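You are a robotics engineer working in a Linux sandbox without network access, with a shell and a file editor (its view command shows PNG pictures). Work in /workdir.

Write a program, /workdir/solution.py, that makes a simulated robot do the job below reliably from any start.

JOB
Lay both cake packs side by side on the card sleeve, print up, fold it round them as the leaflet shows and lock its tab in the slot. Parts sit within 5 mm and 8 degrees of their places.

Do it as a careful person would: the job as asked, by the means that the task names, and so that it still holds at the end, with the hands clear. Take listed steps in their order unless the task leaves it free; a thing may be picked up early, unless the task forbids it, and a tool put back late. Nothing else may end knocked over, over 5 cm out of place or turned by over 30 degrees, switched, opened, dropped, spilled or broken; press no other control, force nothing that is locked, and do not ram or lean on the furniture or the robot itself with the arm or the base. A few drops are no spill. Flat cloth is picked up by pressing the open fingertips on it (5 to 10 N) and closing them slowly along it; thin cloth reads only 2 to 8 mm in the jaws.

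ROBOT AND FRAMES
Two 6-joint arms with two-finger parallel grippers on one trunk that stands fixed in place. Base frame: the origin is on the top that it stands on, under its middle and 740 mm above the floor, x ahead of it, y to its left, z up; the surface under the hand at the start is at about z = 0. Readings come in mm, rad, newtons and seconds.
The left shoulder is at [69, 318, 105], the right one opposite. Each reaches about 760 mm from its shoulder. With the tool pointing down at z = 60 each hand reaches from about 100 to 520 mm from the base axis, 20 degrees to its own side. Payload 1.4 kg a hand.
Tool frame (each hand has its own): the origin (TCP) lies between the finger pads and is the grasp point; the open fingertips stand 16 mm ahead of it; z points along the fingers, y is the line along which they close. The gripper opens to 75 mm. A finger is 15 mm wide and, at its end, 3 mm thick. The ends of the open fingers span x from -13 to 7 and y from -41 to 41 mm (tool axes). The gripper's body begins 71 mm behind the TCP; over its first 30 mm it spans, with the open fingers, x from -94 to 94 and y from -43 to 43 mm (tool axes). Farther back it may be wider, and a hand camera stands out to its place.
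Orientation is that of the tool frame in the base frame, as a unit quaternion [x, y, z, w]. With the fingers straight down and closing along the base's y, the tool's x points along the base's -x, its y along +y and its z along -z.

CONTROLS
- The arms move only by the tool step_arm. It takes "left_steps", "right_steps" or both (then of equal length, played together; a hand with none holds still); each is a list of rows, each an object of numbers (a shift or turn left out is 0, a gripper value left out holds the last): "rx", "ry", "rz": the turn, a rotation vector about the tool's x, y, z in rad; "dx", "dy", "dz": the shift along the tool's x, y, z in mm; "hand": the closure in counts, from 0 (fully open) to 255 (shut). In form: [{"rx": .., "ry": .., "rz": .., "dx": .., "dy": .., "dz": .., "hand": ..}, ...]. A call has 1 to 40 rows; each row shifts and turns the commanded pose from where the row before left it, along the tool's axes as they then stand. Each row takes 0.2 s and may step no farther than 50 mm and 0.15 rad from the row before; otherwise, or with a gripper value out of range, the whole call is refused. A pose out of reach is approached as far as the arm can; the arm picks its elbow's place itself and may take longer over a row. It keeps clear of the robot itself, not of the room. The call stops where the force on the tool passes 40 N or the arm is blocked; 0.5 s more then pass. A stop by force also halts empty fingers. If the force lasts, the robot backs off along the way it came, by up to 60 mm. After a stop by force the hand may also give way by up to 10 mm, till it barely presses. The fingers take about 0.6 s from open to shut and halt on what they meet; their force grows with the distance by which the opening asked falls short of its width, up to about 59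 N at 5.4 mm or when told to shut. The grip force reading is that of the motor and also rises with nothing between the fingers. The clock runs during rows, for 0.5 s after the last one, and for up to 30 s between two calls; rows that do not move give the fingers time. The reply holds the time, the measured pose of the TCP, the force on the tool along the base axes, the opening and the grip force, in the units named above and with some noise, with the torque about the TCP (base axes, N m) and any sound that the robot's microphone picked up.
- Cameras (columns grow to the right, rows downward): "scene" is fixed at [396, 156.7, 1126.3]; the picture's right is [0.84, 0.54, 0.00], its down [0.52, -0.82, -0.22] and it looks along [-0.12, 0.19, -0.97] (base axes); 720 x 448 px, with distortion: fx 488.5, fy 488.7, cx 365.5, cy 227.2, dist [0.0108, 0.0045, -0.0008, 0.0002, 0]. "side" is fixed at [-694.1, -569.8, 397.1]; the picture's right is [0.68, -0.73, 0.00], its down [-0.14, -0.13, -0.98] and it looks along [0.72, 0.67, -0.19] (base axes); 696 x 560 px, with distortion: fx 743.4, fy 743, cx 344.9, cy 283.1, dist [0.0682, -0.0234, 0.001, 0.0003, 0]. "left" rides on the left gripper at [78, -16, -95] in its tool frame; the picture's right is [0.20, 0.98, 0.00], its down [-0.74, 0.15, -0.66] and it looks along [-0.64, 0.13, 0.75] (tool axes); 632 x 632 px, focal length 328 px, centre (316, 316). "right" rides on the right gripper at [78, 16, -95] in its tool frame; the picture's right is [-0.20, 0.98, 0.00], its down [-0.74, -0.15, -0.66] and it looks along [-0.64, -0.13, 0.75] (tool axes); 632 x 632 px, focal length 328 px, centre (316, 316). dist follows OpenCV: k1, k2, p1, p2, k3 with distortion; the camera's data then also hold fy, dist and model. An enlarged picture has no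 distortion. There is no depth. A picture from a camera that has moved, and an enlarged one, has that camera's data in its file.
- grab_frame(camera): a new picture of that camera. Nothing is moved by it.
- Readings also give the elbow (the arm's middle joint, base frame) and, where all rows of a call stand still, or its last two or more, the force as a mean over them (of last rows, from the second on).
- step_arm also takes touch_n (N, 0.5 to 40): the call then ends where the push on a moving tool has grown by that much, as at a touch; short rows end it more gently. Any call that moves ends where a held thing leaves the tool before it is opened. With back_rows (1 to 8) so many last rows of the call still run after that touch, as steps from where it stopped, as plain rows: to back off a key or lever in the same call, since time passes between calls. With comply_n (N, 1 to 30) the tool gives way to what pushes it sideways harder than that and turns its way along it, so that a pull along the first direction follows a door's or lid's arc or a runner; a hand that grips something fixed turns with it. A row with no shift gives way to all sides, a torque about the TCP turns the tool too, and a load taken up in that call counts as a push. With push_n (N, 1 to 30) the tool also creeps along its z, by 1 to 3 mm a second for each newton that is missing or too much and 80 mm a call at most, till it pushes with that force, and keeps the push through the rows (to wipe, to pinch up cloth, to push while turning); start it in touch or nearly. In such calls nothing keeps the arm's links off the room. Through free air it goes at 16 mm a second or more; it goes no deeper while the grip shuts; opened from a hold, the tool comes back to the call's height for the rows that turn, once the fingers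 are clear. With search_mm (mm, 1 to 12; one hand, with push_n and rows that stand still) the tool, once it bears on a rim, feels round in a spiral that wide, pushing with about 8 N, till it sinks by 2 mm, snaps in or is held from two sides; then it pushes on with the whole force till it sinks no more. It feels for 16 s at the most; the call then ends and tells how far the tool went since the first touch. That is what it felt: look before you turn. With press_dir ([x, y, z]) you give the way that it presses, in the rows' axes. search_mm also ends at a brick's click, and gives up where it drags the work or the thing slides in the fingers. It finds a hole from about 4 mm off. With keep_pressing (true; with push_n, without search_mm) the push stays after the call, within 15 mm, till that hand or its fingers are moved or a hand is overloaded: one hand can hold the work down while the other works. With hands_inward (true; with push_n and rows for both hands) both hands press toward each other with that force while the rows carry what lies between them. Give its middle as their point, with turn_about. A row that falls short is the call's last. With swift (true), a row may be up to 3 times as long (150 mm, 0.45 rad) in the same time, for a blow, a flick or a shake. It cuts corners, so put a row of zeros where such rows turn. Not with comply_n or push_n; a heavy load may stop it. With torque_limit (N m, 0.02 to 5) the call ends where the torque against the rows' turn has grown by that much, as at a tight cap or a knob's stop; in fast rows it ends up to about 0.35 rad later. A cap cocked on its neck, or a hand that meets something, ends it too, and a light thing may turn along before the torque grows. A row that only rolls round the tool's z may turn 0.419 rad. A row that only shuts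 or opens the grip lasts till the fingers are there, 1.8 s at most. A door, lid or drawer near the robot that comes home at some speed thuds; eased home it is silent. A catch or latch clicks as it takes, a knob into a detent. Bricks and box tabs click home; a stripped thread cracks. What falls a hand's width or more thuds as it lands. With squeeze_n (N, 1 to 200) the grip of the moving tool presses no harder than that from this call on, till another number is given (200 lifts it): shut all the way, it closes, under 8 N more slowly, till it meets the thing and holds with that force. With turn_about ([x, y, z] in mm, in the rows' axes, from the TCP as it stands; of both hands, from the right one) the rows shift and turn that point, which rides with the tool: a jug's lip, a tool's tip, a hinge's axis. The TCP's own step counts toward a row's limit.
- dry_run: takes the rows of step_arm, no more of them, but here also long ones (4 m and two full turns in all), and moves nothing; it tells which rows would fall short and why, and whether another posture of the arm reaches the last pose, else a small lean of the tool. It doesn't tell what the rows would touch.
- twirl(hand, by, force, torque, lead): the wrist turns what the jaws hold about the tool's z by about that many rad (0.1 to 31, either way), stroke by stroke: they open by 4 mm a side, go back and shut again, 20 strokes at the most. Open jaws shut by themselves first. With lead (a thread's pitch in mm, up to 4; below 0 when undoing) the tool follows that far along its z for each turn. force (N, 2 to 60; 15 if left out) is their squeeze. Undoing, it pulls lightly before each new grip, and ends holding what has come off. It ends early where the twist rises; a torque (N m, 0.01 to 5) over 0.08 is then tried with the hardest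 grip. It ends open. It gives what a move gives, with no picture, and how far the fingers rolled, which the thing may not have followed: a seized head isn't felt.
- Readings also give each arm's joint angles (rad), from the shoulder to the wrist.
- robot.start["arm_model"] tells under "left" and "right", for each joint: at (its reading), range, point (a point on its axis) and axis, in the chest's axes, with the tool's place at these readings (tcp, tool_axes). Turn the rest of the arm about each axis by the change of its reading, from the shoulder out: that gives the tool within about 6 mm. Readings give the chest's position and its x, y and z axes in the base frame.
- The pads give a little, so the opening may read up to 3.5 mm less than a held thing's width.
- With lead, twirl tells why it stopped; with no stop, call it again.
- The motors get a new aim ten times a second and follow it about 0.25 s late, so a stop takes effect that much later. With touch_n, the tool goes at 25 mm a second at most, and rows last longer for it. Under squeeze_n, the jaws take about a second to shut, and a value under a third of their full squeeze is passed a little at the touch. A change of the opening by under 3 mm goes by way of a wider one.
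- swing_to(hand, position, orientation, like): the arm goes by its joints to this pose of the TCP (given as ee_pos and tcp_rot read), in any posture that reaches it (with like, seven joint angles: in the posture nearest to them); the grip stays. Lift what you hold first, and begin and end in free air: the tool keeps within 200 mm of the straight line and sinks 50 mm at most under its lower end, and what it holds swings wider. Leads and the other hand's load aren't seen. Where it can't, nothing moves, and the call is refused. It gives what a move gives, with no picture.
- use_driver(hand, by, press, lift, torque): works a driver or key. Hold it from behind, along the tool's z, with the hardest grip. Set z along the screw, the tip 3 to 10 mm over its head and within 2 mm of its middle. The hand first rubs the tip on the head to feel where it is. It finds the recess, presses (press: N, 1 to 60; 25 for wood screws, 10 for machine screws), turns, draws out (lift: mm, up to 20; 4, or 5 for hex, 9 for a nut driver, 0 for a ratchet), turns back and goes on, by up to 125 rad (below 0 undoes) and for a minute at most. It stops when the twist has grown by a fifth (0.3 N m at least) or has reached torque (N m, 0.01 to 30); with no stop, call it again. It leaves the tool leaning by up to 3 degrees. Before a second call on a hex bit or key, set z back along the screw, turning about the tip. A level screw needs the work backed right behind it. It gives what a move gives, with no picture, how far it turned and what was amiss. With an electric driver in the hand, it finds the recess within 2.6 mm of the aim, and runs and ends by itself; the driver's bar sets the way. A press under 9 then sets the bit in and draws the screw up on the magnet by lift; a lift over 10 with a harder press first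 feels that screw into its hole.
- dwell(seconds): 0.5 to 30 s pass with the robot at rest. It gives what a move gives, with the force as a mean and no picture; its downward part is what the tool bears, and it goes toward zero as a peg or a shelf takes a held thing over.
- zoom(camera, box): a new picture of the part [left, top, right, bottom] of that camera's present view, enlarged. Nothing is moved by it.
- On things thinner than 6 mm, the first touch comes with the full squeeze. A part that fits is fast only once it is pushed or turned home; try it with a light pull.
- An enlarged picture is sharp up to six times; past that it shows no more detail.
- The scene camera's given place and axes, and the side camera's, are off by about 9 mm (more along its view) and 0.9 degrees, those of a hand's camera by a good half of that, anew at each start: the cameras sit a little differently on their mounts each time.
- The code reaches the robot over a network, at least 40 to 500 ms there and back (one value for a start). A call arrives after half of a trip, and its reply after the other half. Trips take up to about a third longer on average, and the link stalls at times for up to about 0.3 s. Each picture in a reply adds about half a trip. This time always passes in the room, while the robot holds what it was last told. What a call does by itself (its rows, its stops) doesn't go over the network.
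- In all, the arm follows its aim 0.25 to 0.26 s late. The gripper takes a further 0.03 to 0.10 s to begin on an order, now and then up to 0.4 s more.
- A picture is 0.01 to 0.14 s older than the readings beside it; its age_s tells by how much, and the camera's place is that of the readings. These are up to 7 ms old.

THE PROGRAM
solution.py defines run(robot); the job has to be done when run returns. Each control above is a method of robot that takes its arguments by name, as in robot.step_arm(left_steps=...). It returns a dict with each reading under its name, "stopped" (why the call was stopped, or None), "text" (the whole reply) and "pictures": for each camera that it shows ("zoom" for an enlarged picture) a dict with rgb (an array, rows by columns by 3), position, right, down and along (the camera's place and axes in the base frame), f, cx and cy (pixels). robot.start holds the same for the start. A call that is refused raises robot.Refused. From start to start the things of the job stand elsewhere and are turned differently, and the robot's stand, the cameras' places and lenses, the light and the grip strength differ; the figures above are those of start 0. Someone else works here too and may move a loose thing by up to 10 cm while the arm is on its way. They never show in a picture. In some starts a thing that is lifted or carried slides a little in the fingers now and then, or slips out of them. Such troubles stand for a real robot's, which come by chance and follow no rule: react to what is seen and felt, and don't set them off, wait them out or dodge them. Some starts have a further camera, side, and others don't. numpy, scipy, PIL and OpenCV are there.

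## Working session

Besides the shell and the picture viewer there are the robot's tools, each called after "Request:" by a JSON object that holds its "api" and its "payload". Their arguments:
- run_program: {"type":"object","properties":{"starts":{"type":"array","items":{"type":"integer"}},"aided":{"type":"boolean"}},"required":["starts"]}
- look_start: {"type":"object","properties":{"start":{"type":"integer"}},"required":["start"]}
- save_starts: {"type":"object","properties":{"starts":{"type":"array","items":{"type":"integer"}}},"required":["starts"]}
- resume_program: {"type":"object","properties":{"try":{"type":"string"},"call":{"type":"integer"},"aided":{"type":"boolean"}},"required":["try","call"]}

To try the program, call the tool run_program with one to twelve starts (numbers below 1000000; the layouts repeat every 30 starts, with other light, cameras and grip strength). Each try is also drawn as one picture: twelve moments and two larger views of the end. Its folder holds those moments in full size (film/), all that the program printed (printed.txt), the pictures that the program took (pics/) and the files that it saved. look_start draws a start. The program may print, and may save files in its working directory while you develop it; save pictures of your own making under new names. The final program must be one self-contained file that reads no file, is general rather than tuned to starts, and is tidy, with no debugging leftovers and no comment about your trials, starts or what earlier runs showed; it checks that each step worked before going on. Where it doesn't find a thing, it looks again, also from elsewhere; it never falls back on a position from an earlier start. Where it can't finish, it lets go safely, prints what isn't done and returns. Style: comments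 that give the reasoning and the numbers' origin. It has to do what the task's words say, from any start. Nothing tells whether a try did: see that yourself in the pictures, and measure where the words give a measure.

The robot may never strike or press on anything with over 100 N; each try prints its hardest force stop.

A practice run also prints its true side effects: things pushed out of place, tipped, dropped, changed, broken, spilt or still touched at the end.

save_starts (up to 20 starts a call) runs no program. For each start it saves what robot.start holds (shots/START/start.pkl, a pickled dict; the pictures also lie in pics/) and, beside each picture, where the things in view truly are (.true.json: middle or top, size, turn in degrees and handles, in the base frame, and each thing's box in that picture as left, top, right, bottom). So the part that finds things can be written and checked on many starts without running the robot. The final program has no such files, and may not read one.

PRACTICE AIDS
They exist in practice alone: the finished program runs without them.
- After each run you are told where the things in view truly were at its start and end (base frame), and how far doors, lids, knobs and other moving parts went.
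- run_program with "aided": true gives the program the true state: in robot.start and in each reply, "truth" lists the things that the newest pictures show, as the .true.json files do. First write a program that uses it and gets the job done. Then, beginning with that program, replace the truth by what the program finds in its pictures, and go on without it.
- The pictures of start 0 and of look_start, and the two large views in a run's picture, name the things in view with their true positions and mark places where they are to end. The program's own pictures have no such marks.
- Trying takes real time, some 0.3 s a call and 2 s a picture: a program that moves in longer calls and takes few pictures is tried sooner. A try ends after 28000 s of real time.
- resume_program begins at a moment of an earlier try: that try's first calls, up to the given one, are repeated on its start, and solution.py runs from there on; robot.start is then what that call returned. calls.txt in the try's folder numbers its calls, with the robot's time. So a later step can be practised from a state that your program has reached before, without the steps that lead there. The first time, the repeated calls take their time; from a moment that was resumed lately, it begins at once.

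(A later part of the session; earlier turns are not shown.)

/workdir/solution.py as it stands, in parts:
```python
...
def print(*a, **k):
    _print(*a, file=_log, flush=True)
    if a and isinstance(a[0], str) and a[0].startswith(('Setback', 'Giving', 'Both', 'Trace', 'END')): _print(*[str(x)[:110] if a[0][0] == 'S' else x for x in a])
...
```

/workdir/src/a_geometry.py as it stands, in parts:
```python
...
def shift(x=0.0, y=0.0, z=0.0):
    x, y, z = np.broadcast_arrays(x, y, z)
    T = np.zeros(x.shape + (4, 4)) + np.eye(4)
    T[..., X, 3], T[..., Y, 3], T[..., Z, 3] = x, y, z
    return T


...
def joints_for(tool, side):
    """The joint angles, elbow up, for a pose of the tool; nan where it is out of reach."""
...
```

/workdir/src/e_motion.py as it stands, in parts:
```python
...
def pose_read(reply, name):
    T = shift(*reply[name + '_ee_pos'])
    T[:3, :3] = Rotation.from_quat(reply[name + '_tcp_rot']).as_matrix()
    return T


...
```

```bash
cd /workdir; cat dev/hook.py; cat dev/build.sh; cat runs/04[2-5]*/log.txt | grep "travel miss" | awk '{print int($4)}' | sort -n | uniq -c | head -30
```

```text
# ======================= dev hooks
import pickle, time as _time, traceback
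np.set_printoptions(precision=1, suppress=True, linewidth=220)
TRUTH = {}
_print = print; _log = open('log.txt', 'w'); _T0 = _time.time()
def print(*a, **k):
    _print(*a, file=_log, flush=True)
    if a and isinstance(a[0], str) and a[0].startswith(('Setback', 'Giving', 'Both', 'Trace', 'END')): _print(*[str(x)[:110] if a[0][0] == 'S' else x for x in a])
LOG = []; FORCES = []; RESUME = None
class Spy:
    def __init__(s, robot):
        s._r = robot; s.start = robot.start; s.Refused = robot.Refused; s.n = 0; s.note(robot.start)
    def note(s, r):
        s.last = r
        for t in r.get('truth') or []:
            if t['name'] != 'cake pack': TRUTH[t['name']] = t
        P = [t for t in r.get('truth') or [] if t['name'] == 'cake pack']
        if r.get('truth'): TRUTH['packs'] = P
        return r
    def __getattr__(s, k):
        def call(**kw):
            s.n += 1
            r = s.note(getattr(s._r, k)(**kw))
            if k == 'step_arm' and CELL:
                a = CELL[0].arm; FORCES.append((s.n, a.side, joints_for(pose_read(r, a.name), a.side), joints_for(a.aim, a.side), r[a.name + '_contact_force'], r[a.name + '_torque']))
            for l in r['text'].split('\n'):
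                if l.startswith('heard'): print('   ', s.n, l)
            return r
        return call
def _sp(t): return np.r_[t['centre'][:2], rad(t['yaw'])]
def truth_line(B=None):
    if 'card sleeve' not in TRUTH: return ''
    S = flat(_sp(TRUTH['card sleeve'])); o = f"T{np.r_[S[:2,3], TRUTH['card sleeve']['yaw']].round().astype(int)}"
    if TRUTH['card sleeve']['tilt']: o += f" tilt{TRUTH['card sleeve']['tilt']}"
    o += ' f' + str([round(TRUTH.get('card sleeve ' + k, {}).get('now', -99)) for k in ('side wall', 'top panel', 'tab wall')])
    for t in TRUTH.get('packs', []):
        e = spot_of(inv(S) @ flat(_sp(t))); o += f" P({e[0]:.1f},{e[1]:.1f},{t['centre'][2]:.0f}/{np.degrees(e[2])%180:.0f}" + (f" tilt{t['tilt']}" if t['tilt'] else '') + ')'
    return o
def belief_line(c):
    B = c.belief; th = B.things()
    if B.held: th[B.held] = c.tool() @ th[B.held]
    s = spot_of(th[0]); o = f"B{np.r_[s[:2], np.degrees(s[2])].round().astype(int)} f{np.degrees(B.folds()).round().astype(int)}"
    for T in th[1:]:
        e = spot_of(inv(th[0]) @ T); o += f" P({e[0]:.1f},{e[1]:.1f},{T[2,3]+20:.0f}/{np.degrees(e[2])%180:.0f})"
    return o
def overlay(B, p):
    im = p.rgb[..., ::-1].astype('B').copy(); im[p.blind, 2] = 120
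    try:
        o = Outline(p, B.camera(p), B.boxes(p.joints), (0, 1, 2), p.blind); uv = B.predict(p, o, B.x); out, h = o.measure(p, uv, 3)
        for a, b, c in zip(uv, out, h): cv2.circle(im, tuple(np.int32(a + .5)), 1, (255, 0, 0) if c and not abs(b) < 2.4 else (0, 255, 0) if abs(b) < 2.4 else (0, 0, 255), -1)
    except Exception as e: print('overlay', e)
    return im
CELL = []
_see = Belief.see; _fit = Belief.fit; _depth = [0]
def fit(B, p, things):
    r = _fit(B, p, things); B._last = r[2], r[3]; return r
def see(B, p, things=(0, 1, 2)):
    if _depth[0]: return _see(B, p, things)
    c = CELL[0]; t0 = _time.process_time(); before = B.tool(c.arm.q); rel0 = inv(before) @ B.things()[0]
    state = pickle.dumps(B.__dict__)
    _depth[0] = 1
    try: r = _see(B, p, things)
    finally: _depth[0] = 0
    n = c.robot.n; jump = (inv(B.things()[0]) @ B.tool(c.arm.q) - inv(rel0))[:3, 3]
    print(f"{n} see {'scene' if p.mount is None else 'hand'} {list(things)} ok{sorted(r[0])} no{sorted(r[1])} {B._last[0]}/{B._last[1]} {_time.process_time()-t0:.1f}s jump{jump} {belief_line(c)}\n        {truth_line()}")
    cv2.imwrite(f'ov{n:03d}.jpg', overlay(B, p))
    pickle.dump(dict(B=pickle.loads(state), things=things, p={k: (v.astype('B') if k == 'rgb' else v) for k, v in p.__dict__.items() if k in ('rgb', 'given', 'focal', 'centre', 'distortion', 'size', 'mount', 'joints')}, blind=np.packbits(p.blind), truth=dict(TRUTH)), open(f'see{n:03d}.pkl', 'wb'))
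    return r
Belief.see = see; Belief.fit = fit
_learn = Arm.learn
def learn(a):
    LOG.append((a.goal.copy(), a.heading.copy(), joints_for(a.aim, a.side) - a.q, a.weight_torques(a.goal)))
    print(a.robot.n, 'travel miss %.1f' % a.miss(), 'lag', (joints_for(a.aim, a.side) - a.q) * 1e3, 'head', a.heading.astype(int), 'err', (a.goal - a.q) * 1e3)
    _learn(a)
Arm.learn = learn
_mr = Cell.measure_room
def mr(c):
    CELL[:] = [c]; _mr(c)
    print('room leaflet', c.leaflet[:2], np.degrees(c.leaflet[2]).round(), 'edges', c.room.table.inside(c.room.base), 'offsets', np.degrees(c.belief.x[:6]), 'shift', c.belief.x[Belief.AT['shift']], 'true leaflet', spot_of(flat(_sp(TRUTH['twin pack leaflet'])) @ shift(0, -96))[:2] if 'twin pack leaflet' in TRUTH else '')
Cell.measure_room = mr

def tips_line(c):
    P = placed(inv(c.sleeve()) @ c.tool(), [[0, s * c.arm.width / 2, TIP] for s in (-1, 1)]); P = P[np.argsort(P[:, 0] + .3 * P[:, 2])]
    return f"B{P[0]} A{P[1]} w{c.arm.width} miss{c.arm.miss():.1f} F{c.robot.last.get(c.arm.name + '_contact_force')}"
def true_tab():
    try: return (panel_frames(rad([TRUTH['card sleeve ' + k]['now'] for k in ('side wall', 'top panel', 'tab wall')]))[3] @ shift(23.5))[[0, 2], 3]
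    except KeyError: return ''
def debug(c, tag):
    if tag[0] in ('astride', 'pinched', 'creased') and tag[1] != 62 and TRUTH: c.robot.grab_frame(camera=c.arm.name)
    if tag[0] == 'stroke': tag = f"stroke {tag[1] * [1, 1, 57.3]} read {tag[2] * [1, 1, 57.3]} true {spot_of(inv(BEFORE[0]) @ flat(_sp(TRUTH['card sleeve']))) * [1, 1, 57.3] if BEFORE else ''} N{tag[3]} way{tag[4]}"
    elif tag[0] in ('tab', 'missed'): tag = f'{tag[0]} {np.array(tag[1:])} true {true_tab()}'
    print(c.robot.n, 'dbg', tag, tips_line(c), truth_line())
BEFORE = []
_press = Cell.press
def press(c, *a):
    r = _press(c, *a); BEFORE[:] = [flat(_sp(TRUTH['card sleeve']))] if 'card sleeve' in TRUTH else []; return r
Cell.press = press
Job.debug = debug
class Pk(pickle.Pickler):
    def persistent_id(s, o):
        if isinstance(o, Spy): return 'robot'
        if isinstance(o, type) and globals().get(o.__name__) is o and o.__name__ in 'Job Cell Arm Belief Room Table Slides Picture'.split(): return o.__name__
    def reducer_override(s, o):
        if isinstance(o, (Job, Arm, Belief, Room, Table, Slides, Picture)):
            d = dict(o.__dict__)
            if isinstance(o, Job): d['scenes'] = d['scenes'][:2]
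            return copyreg._reconstructor, (type(o), object, None), d
        return NotImplemented
import copyreg, gzip
def checkpoint(c, name):
    with gzip.open(f'ck{c.robot.n:03d}_{name}.pkl', 'wb', compresslevel=1) as f: Pk(f).dump(c)
def restore(fn, robot):
    u = pickle.Unpickler(gzip.open(fn)); u.persistent_load = lambda k: robot if k == 'robot' else globals()[k]
    return u.load()
def traced(cls, name, show=lambda c, a, r: ''):
    f = getattr(cls, name)
    def g(c, *a, **k):
        if name in ('bring_sleeve', 'lay_packs', 'snug_packs', 'lock', 'tuck_in'): checkpoint(c, name)
        print(f"{c.robot.n} > {name} [{_time.time()-_T0:.0f}s]"); r = f(c, *a, **k); print(c.robot.n, '<', name, show(c, a, r)); return r
    setattr(cls, name, g)
for _n in 'bring_sleeve slide drag_out pick_up release lay_packs snug_packs crease lock tuck_in let_go find see_folds'.split():
    if _n != 'find': traced(Job, _n, lambda c, a, r: tips_line(c) + ' ' + truth_line())
traced(Cell, 'press', lambda c, a, r: f'sunk {r[2,3]-a[0][2,3]:.1f} ' + tips_line(c))
_settle = Arm.settle
def settle(a, within=1.2):
    m = a.miss(); n = a.robot.n; _settle(a, within); print(a.robot.n, f'settle {m:.1f} -> {a.miss():.1f} in {a.robot.n-n}')
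Arm.settle = settle
_plan = Slides.plan
def plan(S, sleeve, packs):
    path, aside = _plan(S, sleeve, packs); f, cam = S.room.folding_room(path[[0, -1]])
    print('plan', path[0, :2], np.degrees(path[0, 2]).round(), '->', path[-1, :2], np.degrees(path[-1, 2]).round(), 'room', f, 'cam', cam[1], 'len %.0f' % S.apart(path[1:], path[:-1]).sum(), 'aside', aside)
    return path, aside
Slides.plan = plan
_run = run
def run(robot):
    robot = Spy(robot)
    try:
        if RESUME:
            job = restore(RESUME[0], robot); robot.n = int(RESUME[0].split('/ck')[1][:3]); CELL[:] = [job]
            RESUME[1](job)
        else: _run(robot)
    except Exception: print(traceback.format_exc())
    print('END', robot.n, 'calls', f'{_time.time()-_T0:.0f}s', truth_line(), '|', belief_line(CELL[0]))
    pickle.dump((LOG, FORCES), open('lag.pkl', 'wb'))
#!/bin/bash
# usage: build.sh [dev files...]
cd /workdir; cat src/[a-z]_*.py "$@" > solution.py; python3 -m py_compile solution.py && wc -l solution.py
     99 0
    411 1
    326 2
    157 3
     69 4
     46 5
     21 6
     17 7
     28 8
     32 9
     26 10
     19 11
      8 12
      1 13
      1 14
      1 16
      1 20
      1 21
      1 24
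      1 28
      1 29
      1 32
      1 35
      1 37
      1 38
      4 42
      1 53
      1 57
```

```bash
cd /workdir; cat src/d_plans.py
```

```text
# ---------------------------------------------------------------------------- hand poses

def hand_at(x, z, lean=90.0, tilt=0.0, camera=1, y=0.0, finger=0.0):
    """The tool's pose in a thing's frame, with the fingers closing in its x-z plane.

    The point between the fingertips, or the one `finger` mm beside it, is at (x, y, z).
    lean is the angle from the x axis up to the fingers; tilt then tips the hand toward the
    side (+y or -y) that its camera is on. Both are in degrees.
    """
    return (shift(x, y, z) @ turn(Y, rad(90.0 - lean)) @ shift(-finger)
            @ turn(Z, camera * np.pi / 2) @ turn(X, np.pi) @ turn(Y, -rad(tilt)) @ shift(z=-TIP))


def on_panel(folds, panel, along, off=0.0):
    """x, z and slope of a point on a panel, `along` from its hinge and `off` its outer face."""
    T = panel_frames(rad(np.array(folds, float)))[panel] @ shift(along - PANELS[panel] / 2, 0, -off)
    return T[X, 3], T[Z, 3], float(sum(folds[:panel]))


# Tilted by 45 degrees, the wide side of the gripper points up: the hand can then pinch the tab
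# wall just above the table and swing it over the packs.
PINCH_LEAN, PINCH_DEPTH = 42.0, 24.0
# A hinge springs back to about half of its sharpest crease. So the tab wall's hinge is first
# bent far past square; then the side wall is stood up and the top begun.
CREASING = [(5, 5, 70), (6, 6, 100), (6, 6, 141), (10, 10, 100), (30, 25, 75), (50, 35, 60),
            (60, 40, 55), (70, 45, 45), (78, 50, 35), (85, 55, 25), (65, 45, 50), (42, 30, 62)]
CURLED_FOLDS = rad([40.0, 26.0, 66.0])
LOCK_TILT = 30.0
# Side wall and top as the fingertip pushes them over, and the hand's lean.
PUSHING_OVER = [(40, 26, 50), (54, 40, 60), (66, 53, 70), (74, 67, 75), (80, 80, 80), (84, 88, 85)]
INSPECTING = (-20, 62, 102, 12)     # x, z, lean and tilt from which both packs and the lip show
GRIP_HEIGHT, HOVER = 25.0, 56.0     # of the fingertips, to hold a pack and to pass over one


def pinch_tilt(camera, side):
    """The camera sits off the middle; where that puts it lower, it allows less tilt."""
    return 45.0 if camera == side else 38.0


def fold_poses(camera, side):
    """The poses that bound the hand's way through the fold."""
    tilt = pinch_tilt(camera, side)
    poses = [hand_at(x, z, PINCH_LEAN, tilt, camera) for x, z in ((270, 46), (267, 21), (228, 13))]
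    poses += [hand_at(*on_panel(folds, 3, PINCH_DEPTH), tilt, camera) for folds in CREASING]
    poses += [hand_at(*on_panel((side, top, 0), 2, 68)[:2], lean, LOCK_TILT, camera)
              for side, top, lean in PUSHING_OVER[::2]]
    poses += [hand_at(90, 190, 120, tilt, camera), hand_at(150, 105, 50, 40, camera),
              hand_at(-25, 35, 120, LOCK_TILT, camera), hand_at(-60, 110, 110, LOCK_TILT, camera),
              hand_at(7, 30, 90, 10, camera), hand_at(7, 75, 90, 10, camera),
              hand_at(*INSPECTING, camera)]
    return np.array(poses)


def grips():
    """Ways to hold a pack, as tool poses in its frame, and how awkward each one is."""
    camera, tilt, lean = grid([-1, 1], [-15, 0, 12, 25, 38], [90, 78, 102, 68, 112]).T
    # A leaning hand has one fingertip higher, which must still get below the pack's top.
    height = GRIP_HEIGHT - 0.25 * np.abs(lean - 90)
    awkward = np.abs(tilt - 8) / 60 + np.abs(lean - 90) / 8
    return turn(Z, np.pi / 2) @ hand_at(0, height, lean, tilt, camera), awkward


GRIPS, AWKWARD = grips()


def presses(places, yaws, tilts, height=CARD):
    """Ways to press both fingertips on a thing's middle line, the handiest first."""
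    # A tilt of 10 degrees puts the wrist right above them, so that the push doesn't bend it.
    tilt, x, yaw = grid(tilts, places, yaws).T
    return shift(x) @ turn(Z, rad(yaw)) @ hand_at(0, height, 90, tilt)


# For each kind of thing: the presses, an opening with which both fingertips stay on it at any
# yaw, and the pushes (N) to choose from. A harder one holds better; a lighter one needs less room.
SLEEVE_PRESSES = presses([95, 60, 130, 30, 165, 0], range(0, 360, 30), [10, 24, -6, 38]), 62.0, (12, 7)
PACK_PRESSES = presses([0, -35, 35], range(0, 360, 30), [10, 24, -6, 38], PACK[Z]), 20.0, (5,)


# -------------------------------------------------------------------------------- planning

# Balls (x, y, z, radius) that cover the links, in their frames, as the pictures show them.
ARM_BALLS = [[[0, 0, z, 38] for z in (150, 210)] + [[0, 0, 264, 58]],
             [[x, 0, 58, 40] for x in (60, 120, 180)] + [[245, 0, 60, 46]],
             [[74, 0, z, 40] for z in (5, 60)]]
FINGER_BALLS = [[0, 1.5, 14, 2], [-17, 3.5, -1, 3.5], [3, 3.5, -1, 3.5], [-44, 6, -30, 6],
                [0, 8, -25, 8], [-84, 8, -48, 8], [-4, 14, -54, 14], [-44, 14, -58, 14],
                [-80, 14, -62, 14]]
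PACK_BALLS = grid([-52, -18, 18, 52], [-17, 17], [8, 32], [10])
TABLE_BOX = shift(z=-500), np.array([2000, 2000, 500 + CARD])


class Room:
    """What the arm has to keep clear of. Postures are given as the joints read them."""

    def __init__(self, belief, leaflet, table, idle):
        self.side, self.leaflet, self.table = belief.side, leaflet, table
        self.base = arm_base(self.side)
        self.offsets, self.moved = belief.errors(belief.middle, belief.x)
        # The robot works from the nearest edge; a wall may stand behind any other one.
        self.walled = np.argsort(table.inside(self.base))[1:]
        # Two balls of 110 mm cover the forearm's end and the hand of the arm that stays idle.
        _, _, wrist, tool = links(idle, -self.side)
        self.idle = wrist[:3, 3], placed(tool, [[0, 0, -70]])[0]
        self.wariness = 5.0     # mm added to what the robot's own guard is known to keep free

    def frames(self, q):
        return [self.moved @ T for T in links(q + self.offsets, self.side)]

    def joints_for(self, tool):
        return joints_for(inv(self.moved) @ tool, self.side) - self.offsets

    def hand_balls(self, width):
        body = [[-44, 0, -135, 34], [-44, 0, -100, 34], [84, -18 * self.side, -100, 20],
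                [35, -8 * self.side, -112, 12], *grid([-80, -5], [-31, 31], [-68], [12])]
        return np.array(body + [[x, s * (width / 2 + y), z, r]
                                for s in (-1, 0, 1) for x, y, z, r in FINGER_BALLS])

    def balls(self, q, width, load=None):
        """Middles and radii of balls round the arm, and round a pack held at `load`."""
        parts = [np.array(part, float) for part in ARM_BALLS] + [self.hand_balls(width)]
        if load is not None:
            parts[-1] = np.r_[parts[-1], np.c_[placed(load, PACK_BALLS[:, :3]), PACK_BALLS[:, 3]]]
        middles = [placed(T, part[:, :3]) for T, part in zip(self.frames(q), parts)]
        return np.concatenate(middles, -2), np.concatenate(parts)[:, 3]

    def allowance(self, q, width):
        """The room (mm) that a commanded posture has before the robot refuses it."""
        balls = self.hand_balls(width)
        P = placed(links(np.nan_to_num(q), self.side)[-1], balls[:, :3])
        # Its guard keeps the hand off the arm's base plate and column, and off the mast's foot.
        # These sizes are a fit, good to about 8 mm, to what dry_run answers.
        gaps = np.min([box_distance(P - [*self.base, 0], [0, 60, 33]) - 47,
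                       box_distance(P - [*self.base, 0], [0, 0, 112]) - 62,
                       box_distance(P, [0, 0, 40]) - 51], 0)
        return np.minimum((gaps - balls[:, 3]).min(-1) - self.wariness, 400 * (slack(q) - 0.04))

    def clearance(self, q, width, boxes=(), load=None):
        """The room left (mm) beyond the safety margins, also round boxes (pose, half sizes)."""
        P, radius = self.balls(np.nan_to_num(q), width, load)
        gaps = [leaflet_distance(P, self.leaflet) - 18,
                self.table.inside(P)[..., self.walled].min(-1),
                norm(P[..., :2], axis=-1) - np.where(P[..., Z] < 70, 60, 45)]
        gaps += [norm(P - middle, axis=-1) - 110 for middle in self.idle]
        gaps += [box_distance(placed(inv(T), P), half) - 8 for T, half in boxes]
        return np.minimum((np.min(gaps, 0) - radius).min(-1), self.allowance(q, width))

    def pressing_room(self, tool, width, force, boxes=()):
        """The room of the hand while it pushes, for which its command lies well beyond it."""
        q = self.joints_for(tool)
        room = self.clearance(q, width, boxes)
        live = room > -10
        q, force = q[live], np.broadcast_to(force, room.shape + (3,))[live]
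        room[live] = np.minimum(room[live], self.allowance(q + bearing(q, self.side, force), width))
        return room

    def room_for(self, tool, width, boxes=(), load=None):
        return self.clearance(self.joints_for(tool), width, boxes, load)

    def peril(self, points):
        """What a slip would risk: a pack is carried low, and where it can be picked up again."""
        safe = np.min([self.table.inside(points).min(-1) - 60,
                       leaflet_distance(points, self.leaflet) - 100,
                       norm(points[..., :2] - self.base, axis=-1) - 200], 0)
        return points[..., Z] + 2 * np.maximum(-safe, 0)

    def route(self, start, goal, margin, width, boxes, load=None):
        """A smooth path of the joints that keeps `margin` mm of room, less near its ends."""
        def curves(bends, t):
            t = t[:, None]
            return ((1 - t) * start + t * goal
                    + 3 * t * (1 - t) * ((1 - t) * bends[:, None, :6] + t * bends[:, None, 6:]))

        def rating(bends, count):
            q = curves(bends, np.linspace(0, 1, count))
            tips = placed(links(q, self.side)[-1], [[0, 0, TIP], [0, 0, -120]])
            steps = norm(np.diff(tips, axis=1, prepend=tips[:, :1]), axis=-1).max(-1)
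            gone, room = np.cumsum(steps, -1), self.clearance(q, width, boxes, load)
            ends, away = np.array([room[:, :1], room[:, -1:]]), np.array([gone, gone[:, -1:] - gone])
            wanted = (ends + 0.25 * away + np.clip(-ends, 0, 0.5 * away)).min(0).clip(max=margin)
            short = np.maximum(wanted - room, 0)
            peril = 0 if load is None else self.peril(tips[:, :, 0]).mean(-1)
            return (short.max(-1), (np.minimum(wanted, 0) - room).max(-1),
                    gone[:, -1] + 6 * peril + 15 * short.max(-1) + 30 * short.mean(-1))

        count = int(np.clip(np.abs(goal - start).max() / 0.07, 12, 36))
        bends = np.zeros(12)
        if load is not None or rating(bends[None], 3 * count)[0] > 1:
            # A thin card can slip between the postures that are tried; then more are tried.
            for spread, count in (0.3, count), (0.6, 2 * count), (0.4, 3 * count):
                bends = search(lambda bends: -rating(bends, count)[2], bends, spread, 30, 48)[0]
                if rating(bends[None], 120)[1] < 4:
                    break
            else:
                raise Setback('the arm finds no free way')
        # It starts and ends gently, in rows of at most 30 mm and 0.1 rad.
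        q = curves(bends[None], np.linspace(0, 1, 50))[0]
        length = norm(np.diff(links(q, self.side)[-1][:, :3, 3], axis=0), axis=-1).sum()
        rows = int(1.5 * max(length / 30, np.abs(np.diff(q, axis=0)).sum(0).max() / 0.1)) + 3
        return curves(bends[None], 0.5 - 0.5 * np.cos(np.linspace(0, np.pi, rows + 1)[1:]))[0]

    def lying_room(self, spots, outline, supported):
        """The room left round a flat thing's outline, and inside the table's edges."""
        P = on_table(placed(flat(spots), on_table(outline))[..., :2])
        inside = self.table.inside(P)
        return np.min([leaflet_distance(P, self.leaflet).min(-1) - 18,
                       inside[..., self.walled].min((-1, -2)),
                       inside[..., supported, :].min((-1, -2)) - 12], 0)

    def robot_room(self, spots, outline):
        """The room left between a flat thing and the arm's base plate and the mast's foot."""
        P = placed(flat(spots), on_table(outline))[..., :2]
        return np.minimum(box_distance(P - self.base, [36, 100]), norm(P, axis=-1) - 45).min(-1)

    def resting_room(self, spots, other):
        """The room round a pack at these spots, with a finger's width to the other pack."""
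        beside = placed(inv(flat(other)) @ flat(spots), on_table(PACK_OUTLINE))[..., :2]
        return np.min([self.lying_room(spots, PACK_OUTLINE, slice(None)),
                       self.robot_room(spots, PACK_OUTLINE),
                       box_distance(beside, PACK[:2] / 2).min(-1) - 15], 0)

    def gripping_room(self, packs, tools):
        """The room of the open hand with each of these grips, at the packs and above them."""
        tools = packs[..., None, :, :] @ tools
        return np.minimum(self.room_for(tools, OPEN),
                          self.room_for(shift(z=HOVER - GRIP_HEIGHT) @ tools, OPEN))

    def upright_room(self, spots):
        """The room for the best grip that doesn't lean, of packs at these spots."""
        upright = AWKWARD < 0.6
        return (self.gripping_room(flat(spots), GRIPS[upright]) - 15 * AWKWARD[upright]).max(-1)

    def folding_room(self, sleeves):
        """The room that the whole fold has with the sleeve at these spots, and the camera's side."""
        T = flat(sleeves)
        camera = np.sign(placed(inv(T), [[*self.base, 0]])[:, 0, Y])
        # The packs and the card beside them need the table; the flat tail may overhang.
        loaded = grid([-65, 65], [-60, 60])
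        outline = np.r_[loaded, grid([150, 255], [-40, 40])]
        room = np.minimum(self.lying_room(sleeves, outline, slice(0, 6)),
                          self.robot_room(sleeves, outline))
        for left, right in zip(fold_poses(1, self.side), fold_poses(-1, self.side)):
            live = room > -10
            tool = T[live] @ np.where(camera[live, None, None] > 0, left, right)
            room[live] = np.minimum(room[live], self.room_for(tool, 40))
        return room, camera


SLEEVE_OUTLINE = grid(np.linspace(*SLEEVE_ENDS, 12), [-CARD_WIDTH / 2, CARD_WIDTH / 2])
SLEEVE_MIDDLE = np.mean(SLEEVE_ENDS)
PACK_OUTLINE = grid(np.linspace(-60, 60, 5), [-25, 25])
AMPLE = 40.0    # mm of room for the fold; more is of no use


def sleeve_to_pack(sleeves, packs):
    """The gap between the flat sleeve and a pack; the two arrays of spots broadcast."""
    P = placed(shift(-SLEEVE_MIDDLE) @ inv(flat(sleeves)) @ flat(packs), on_table(PACK_OUTLINE))
    return box_distance(P[..., :2], [np.ptp(SLEEVE_ENDS) / 2, CARD_WIDTH / 2]).min(-1)


class Slides:
    """The ways that the flat sleeve can be slid over the table, on a lattice of its spots."""
    STEP, TURNS = 24, 24

    def __init__(self, room):
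        self.room = room
        steps = np.arange(-22, 23)
        cells = grid(steps, steps, range(self.TURNS))
        middles = np.c_[room.base + cells[:, :2] * self.STEP, cells[:, 2] * 2 * np.pi / self.TURNS]
        spots = spot_of(flat(middles) @ shift(-SLEEVE_MIDDLE))
        free = self.lying_room(spots)
        keep = np.flatnonzero(free > -25)
        pressed = np.zeros(len(keep), bool)
        for press in presses([95, 0, 165], range(0, 360, 90), [10, 30]):
            pressed[~pressed] = room.pressing_room(flat(spots[keep[~pressed]]) @ press, 62, 7 * DOWN) > 4
        keep = keep[pressed]
        self.spots, cells = spots[keep], cells[keep].astype(int)
        # Tight places are dear rather than forbidden, as the sleeve may start in one.
        self.toll = (1 + np.maximum(15 - free[keep], 0) ** 2 / 50
                     + 2 * (room.robot_room(self.spots, SLEEVE_OUTLINE) < 0))
        self.folding = room.folding_room(self.spots)[0]
        number = {tuple(cell): i for i, cell in enumerate(cells.tolist())}
        pairs = [(i, number.get((x + a, y + b, (t + c) % self.TURNS)))
                 for a, b, c in grid(*[(-1, 0, 1)] * 3).astype(int).tolist()[:13]
                 for (x, y, t), i in number.items()]
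        self.first, self.second = np.array([pair for pair in pairs if pair[1] is not None]).T
        self.length = self.apart(self.spots[self.first], self.spots[self.second])

    def lying_room(self, spots):
        # The card lies steady as long as its middle third is on the table.
        outline = np.r_[[[20, 0], [170, 0]], SLEEVE_OUTLINE]
        return self.room.lying_room(spots, outline, slice(0, 2))

    @staticmethod
    def apart(a, b):
        ends = [[x, 0, 0] for x in SLEEVE_ENDS]
        return np.sqrt(((placed(flat(a), ends) - placed(flat(b), ends)) ** 2).sum(-1).mean(-1))

    @staticmethod
    def cramp(room, gap):
        """How many mm of sliding it is worth to avoid a spot with this room and gap to the packs."""
        return (1.2 * np.maximum(AMPLE - room, 0) ** 2 + 20 * np.maximum(15 - room, 0) ** 2
                + 20 * np.maximum(25 - gap, 0))

    def best(self, sleeve, packs):
        """The cost and the spots of the best slide past these packs to a good folding spot."""
        gap = np.min([sleeve_to_pack(self.spots, pack) for pack in packs]
                     + [np.full(len(self.spots), 99)], 0)
        toll = self.toll + np.maximum(20 - gap, 0) ** 2 / 25
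        open_ = np.minimum(gap[self.first], gap[self.second]) > 0
        weights = self.length * (toll[self.first] + toll[self.second]) / 2
        ways = coo_matrix((weights[open_], (self.first[open_], self.second[open_])), (len(gap),) * 2)
        start = np.argmin(self.apart(self.spots, sleeve) + 2 * toll + 99 * (gap <= 0))
        cost, before = dijkstra(ways, directed=False, indices=start, return_predecessors=True)
        cost += self.cramp(self.folding, gap)
        cost[self.folding < 0] = np.inf
        path = [cost.argmin()]
        while before[path[-1]] >= 0:
            path.append(before[path[-1]])
        return cost.min(), np.r_[[sleeve], self.spots[path[::-1]]]

    def roomiest(self, spot, packs):
        """The best spot for folding between this point of the lattice and its neighbours."""
        def score(spots):
            gap = np.min([sleeve_to_pack(spots, pack) for pack in packs], 0)
            # A slide ends some degrees off its aim, so the room has to last to both sides.
            near = flat(spots) @ shift(SLEEVE_MIDDLE) @ turn(Z, rad([[-4], [0], [4]])) @ shift(-SLEEVE_MIDDLE)
            room = self.room.folding_room(spot_of(near).reshape(-1, 3))[0].reshape(3, -1)
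            return -self.cramp(room.clip(-5), gap).mean(0) - 2 * self.apart(spots, spot)
        return search(score, spot, [8, 8, 0.08], 12, 32)[0]

    def parking(self, pack, other, path):
        """The cost (mm of sliding) and the spot for setting a pack down off the sleeve's path."""
        room = self.room
        radius, angle, skew = grid(np.arange(200, 600, 20), rad(np.arange(-180, 180, 4)),
                                   rad([-45, 0, 45, 90])).T
        spots = np.c_[room.base + radius[:, None] * np.c_[np.cos(angle), np.sin(angle)], angle + skew]
        spots = spots[room.resting_room(spots, other) > 5]
        spots = spots[sleeve_to_pack(path[:, None], spots).min(0) > 22]
        free = np.min([room.upright_room(spots), room.resting_room(spots, other) + 10,
                       sleeve_to_pack(path[:, None], spots).min(0) - 12], 0)
        # The strait between the arm's base and the mast is hard to pass with a pack.
        behind = (spots[:, X] < 90) & (spots[:, Y] * room.side < 300)
        cost = (norm(spots[:, :2] - pack[:2], axis=-1) / 2 + 20 * np.maximum(25 - free, 0) + 600 * behind
                + 2 * np.maximum(norm(spots[:, :2] - room.base, axis=-1) - 460, 0))
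        best = [i for i in np.argsort(cost) if free[i] > 0][:120]
        if not best:
            return np.inf, pack
        # Unless one grip serves at both ends, the pack has to be dragged out first.
        ends = flat(spots[best]) @ turn(Z, rad([[0], [180]]))
        both = np.minimum(room.gripping_room(flat(pack), GRIPS), room.gripping_room(ends, GRIPS).max(0))
        cost = cost[best] + 30 * (10 - (both - 3 * AWKWARD).max(-1)).clip(0, 20)
        return cost.min(), spots[best[cost.argmin()]]

    def plan(self, sleeve, packs):
        """The sleeve's path, and the packs (number, spot) that have to make way first."""
        best = np.inf, None, None, None
        for away in ([], [0], [1], [0, 1], [1, 0]):
            cost, path = self.best(sleeve, [packs[i] for i in (0, 1) if i not in away])
            # Even at best, setting a pack aside is as much trouble as 350 mm of sliding.
            cost, spots = cost + 350 * len(away), list(packs)
            for i in away:
                if cost < best[0]:
                    trouble, spots[i] = self.parking(packs[i], spots[1 - i], path)
                    cost += trouble
            if cost < best[0]:
                best = cost, path, spots, away
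        cost, path, spots, away = best
        if path is None:
            raise Setback('there is no way to bring the sleeve to a place with room for folding')
        return np.r_[path[:-1], [self.roomiest(path[-1], spots)]], [(i, spots[i]) for i in away]

    def stroke(self, path, packs):
        """The spots through which the fingers lead the sleeve along the first part of a path."""
        middles = spot_of(flat(path) @ shift(SLEEVE_MIDDLE))
        middles[:, 2] = np.unwrap(middles[:, 2])
        middles = np.r_[middles[:1], between(middles, [5, 5, 0.035])]
        for _ in range(25):
            middles[1:-1] = (middles[:-2] + middles[1:-1] + middles[2:]) / 3
        # The card slips under the fingers, so it is looked at again after 16 cm or 35 degrees.
        steps = np.diff(middles, axis=0, prepend=middles[:1])
        gone, turned = np.cumsum(norm(steps[:, :2], axis=-1)), np.cumsum(np.abs(steps[:, 2]))
        last = np.flatnonzero((np.hypot(gone, 155 * turned) < 160) & (turned < 0.62))[-1]
        middles = middles[None, :last + 1]
        # Pressed down, it turns only while it slides, by some 2.5 mm for each degree. Where the
        # path gives less, it is led round a small loop meanwhile, to the side that has room.
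        if gone[last] < 140 * turned[last]:
            rows = np.linspace(0, last, 20)
            middles = np.stack([np.interp(rows, range(last + 1), column) for column in middles[0].T], -1)
            angle = rad(np.arange(0, 360, 45)[:, None] + np.linspace(0, 360, len(rows)))
            loops = (9 + 16 * turned[last]) * np.stack([np.cos(angle), np.sin(angle), 0 * angle], -1)
            middles = middles + loops - loops[:, :1]
        spots = spot_of(flat(middles) @ shift(-SLEEVE_MIDDLE))
        hand = self.room.room_for(flat(spots)[..., None, :, :] @ SLEEVE_PRESSES[0][:36], OPEN).max(-1)
        free = np.min([self.lying_room(spots), hand - 25,
                       *(sleeve_to_pack(spots, pack) - 5 for pack in packs)], 0)
        return spots[np.minimum(free, 20).sum(-1).argmax()]
```

```bash
cd /workdir; cat > dev/r_swing.py <<'EOF'

def run(robot):
    r = robot.start
    side = 1; name = 'left'
    q = joints_for(pose_read(r, name), side)
    print('q', q, r[name + '_joint angles'], r[name + '_ee_pos'])
    for dz in (0, 10, 0):
        T = shift(z=dz) @ pose_read(r, name)
        t0 = r['time_s']
        r2 = robot.swing_to(hand=name, position=T[:3, 3].tolist(), orientation=Rotation.from_matrix(T[:3, :3]).as_quat().tolist(), like=r[name + '_joint angles'])
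        print(r2['text'][:900]); print('asked', T[:3, 3], 'dq', (joints_for(T, side) - joints_for(pose_read(r2, name), side)) * 1e3, r2['time_s'] - t0)
        r = r2
    r2 = robot.step_arm(left_steps=[{'dz': -20}, {}]); print(r2['text'][:300])
    print('dq', (joints_for(T @ shift(z=-20), side) - joints_for(pose_read(r2, name), side)) * 1e3)
    r2 = robot.step_arm(left_steps=[{'dz': 20}, {}]); print(r2['text'][:300])
    print('dq', (joints_for(T, side) - joints_for(pose_read(r2, name), side)) * 1e3)
EOF
cp solution.py bak/solution_045.py; cat src/a_geometry.py > /tmp/s.py; sed -n '1,12p' src/e_motion.py >> /tmp/s.py; cat dev/r_swing.py >> /tmp/s.py; cp /tmp/s.py solution.py; python3 -m py_compile solution.py; grep -n -A12 "tab cannot\|did not lock" runs/045_start23/log.txt | cut -c1-250 | head -10
```

```text
228:Setback: the tab cannot be made out
229-212 > let_go [1105s]
230-214 < let_go B[-54.3  15.8  53.5] A[-4.3 15.7 81.6] w57.4 miss5.0 F[-2.5, -0.4, -0.5] T[495 484 120] f[55, 103, 58] P(-15.1,1.8,22/90) P(35.0,0.6,22/90)
231-215 travel miss 6.1 lag [ -3.4  -5.2  44.6 -39.7 -13.5   7.3] head [-1  1 -1  1 -1  1] err [  1.5  -8.6  33.6 -27.8  -6.6   3.6]
232-216 see hand [0, 1, 2] ok[0, 1, 2] no[] [158  54  69]/[163  55  69] 0.4s jump[-16.1  -2.1  -1.5] B[509 481 120] f[39 67 60] P(35.1,-1.4,22/89) P(-15.1,0.6,22/90)
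233-        T[495 484 120] f[36, 69, 59] P(-15.1,1.8,22/90) P(35.0,0.6,22/90)
234-216 > lock [1136s]
235-216 > crease [1136s]
236-216 < crease B[-65.2  62.  134.1] A[-13.   28.8 176.5] w75.0 miss6.1 FNone T[495 484 120] f[36, 69, 59] P(-15.1,1.8,22/90) P(35.0,0.6,22/90)
237-217 travel miss 8.3 lag [ -5.3   6.5  45.7 -56.9 -18.5  14.4] head [-1  1 -1  1 -1  1] err [ -0.5   3.4  30.1 -35.6 -10.6  10.6]
```

Request:
{"api": "resume_program", "payload": {"try": "045_start21", "call": 36}}

```text
start 21: the program ran to its end; ended at 127 s after 5 calls; force stops 0; side effects: none; picture: runs/046_start21/film.png
truly, at the start (base frame, mm): card sleeve middle [134.0, 188.0, 1.0], turned -92.0 degrees; cake pack middle [221.0, 357.0, 20.0], turned 124.0 degrees; cake pack middle [279.0, 547.0, 20.0], turned -89.0 degrees; card sleeve tab wall middle [127.0, -43.0, 8.0], turned to 20.0 degrees (shut 90.0, open 0.0); twin pack leaflet middle [425.0, 227.0, 133.0], turned -94.0 degrees; card sleeve top panel middle [129.0, 31.0, 1.0], turned to -0.0 degrees (shut 90.0, open 0.0)
truly, at the end (base frame, mm): card sleeve middle [149.0, 310.0, 1.0], turned -89.0 degrees; cake pack middle [257.0, 323.0, 20.0], turned 94.0 degrees; cake pack middle [279.0, 547.0, 20.0], turned -89.0 degrees; card sleeve side wall middle [150.0, 227.0, 1.0], turned to -0.0 degrees (shut 90.0, open 0.0); card sleeve top panel middle [150.0, 152.0, 1.0], turned to 0.0 degrees (shut 90.0, open 0.0); card sleeve tab wall middle [151.0, 79.0, 8.0], turned to 19.9 degrees (shut 90.0, open 0.0); twin pack leaflet middle [425.0, 227.0, 133.0], turned -94.0 degrees
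truly, parts that move: card sleeve tab wall turns from 90 (shut) to 0 (open) degrees: 20 at the start, 19.9 to 20 on the way, 19.9 at the end; card sleeve top panel turns from 90 (shut) to 0 (open) degrees: -0 at the start, -0 to 0.2 on the way, 0 at the end; card sleeve side wall turns from 90 (shut) to 0 (open) degrees: -0 at the start, -0.3 to -0 on the way, -0 at the end
 0.0637697  -0.56120155 -0.26346057 -0.21376724  1.68923893  0.43776515] 0.7999999999999972
time_s: 124.4
left_ee_pos: [154.7, 191.1, 63.0]
left_tcp_rot: [0.94, 0.281, -0.189, -0.036]
left_contact_force: [0.5, 0.3, -0.9]
left_torque: [-0.01, -0.01, 0.01]
left_grip_width: 70.4
left_grip_force: 0.0
left_joint angles: [0.799, -0.272, 0.0, 2.306, 1.356, 1.271, -1.801]
left_elbow: [25.1, 336.0, 358.8]
right_ee_pos: [396.9, -297.0, 118.7]
right_tcp_rot: [0.0, 1.0, 0.003, -0.019]
right_contact_force: [0.5, -0.1, -0.7]
right_torque: [-0.01, 0.0, -0.01]
right_grip_width: 75.0
right_grip_force: 0.2
right_joint angles: [0.007, 0.464, 0.0, 1.285, 1.431, 1.566, 0.007]
right_elbow: [198.1, -299.2, 341.1]
chest position: [-0.0, 0.2, 105.2]
chest axes: [[1.0, 0.0, 0.0], [0.0, 1.0, 0.0], [0.0, 0.0, 1.0]]
asked [154.8 190.7  64.7] dq [ 1.17469409 -0.20705608 -6.78393569  6.63815797 -0.2885311   1.192119  ] 0.8000000000000114
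time_s: 125.1
left_ee_pos: [154.9, 191.0, 63.0]
left_tcp_rot: [0.94, 0.281, -0.189, -0.036]
left_contact_force: [0.8, 0.4, 0.6]
left_torque: [-0.01, 0.0, 0.01]
left_grip_width: 70.4
left_grip_force: 0.2
left_joint angles: [0.799, -0.272, 0.0, 2.307, 1.356, 1.271, -1.801]
left_elbow: [24.0, 336.8, 358.9]
right_ee_pos: [396.9, -297.0, 118.7]
right_tcp_rot: [0.0, 1.0, 0.003, -0.019]
right_contact_force: [0.2, 0.1, 0.4]
right_torque: [-0.01, 0.0, 0.02]
right_grip_width: 75.0
right_grip_force: 0.0
right_joint angles: [0.007, 0.464, 0.0, 1.285, 1.431, 1.566, 0.007]
right_elbow: [198.1, -299.2, 341.1]
chest position: [-0.0, 0.2, 105.2]
chest axes: [[1.0, 0.0, 0.0], [0.0, 1.0, 0.0], [0.0, 0.0, 1.0]]
asked [154.7 191.1  63. ] dq [ 0.41480747 -0.92699487  0.64955993  0.15293601 -0.10198193  0.42090962] 0.6999999999999886
time_s: 126.1
left_ee_pos: [162.0, 192.4, 80.7]
left_tcp_rot: [0.94, 0.281, -0.19, -0.034]
left_contact_force: [-1.5, 1.2, 0.9]
left_torque: [0.0, 0.02, 0.02]
left_grip_width: 70.4
left_grip_force: 0.0
left_joint angles: [0.761, -0.269, 0.0, 2.232, 1.435, 1.278, -1.838]
left_elbow: [23.9, 335.0, 359
dq [ 4.84978341  3.66407193 -5.64087737  2.9609863   2.50394175  5.03309477]
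time_s: 127.1
left_ee_pos: [156.0, 191.5, 63.4]
left_tcp_rot: [0.941, 0.281, -0.187, -0.036]
left_contact_force: [-0.7, -0.9, 1.6]
left_torque: [0.0, 0.0, -0.02]
left_grip_width: 70.4
left_grip_force: 0.1
left_joint angles: [0.792, -0.272, 0.0, 2.306, 1.356, 1.274, -1.806]
left_elbow: [24.1, 336.0, 
dq [ 3.18591808 -0.24973226  2.29556383 -0.78432641 -4.5339669   2.99997123]
```

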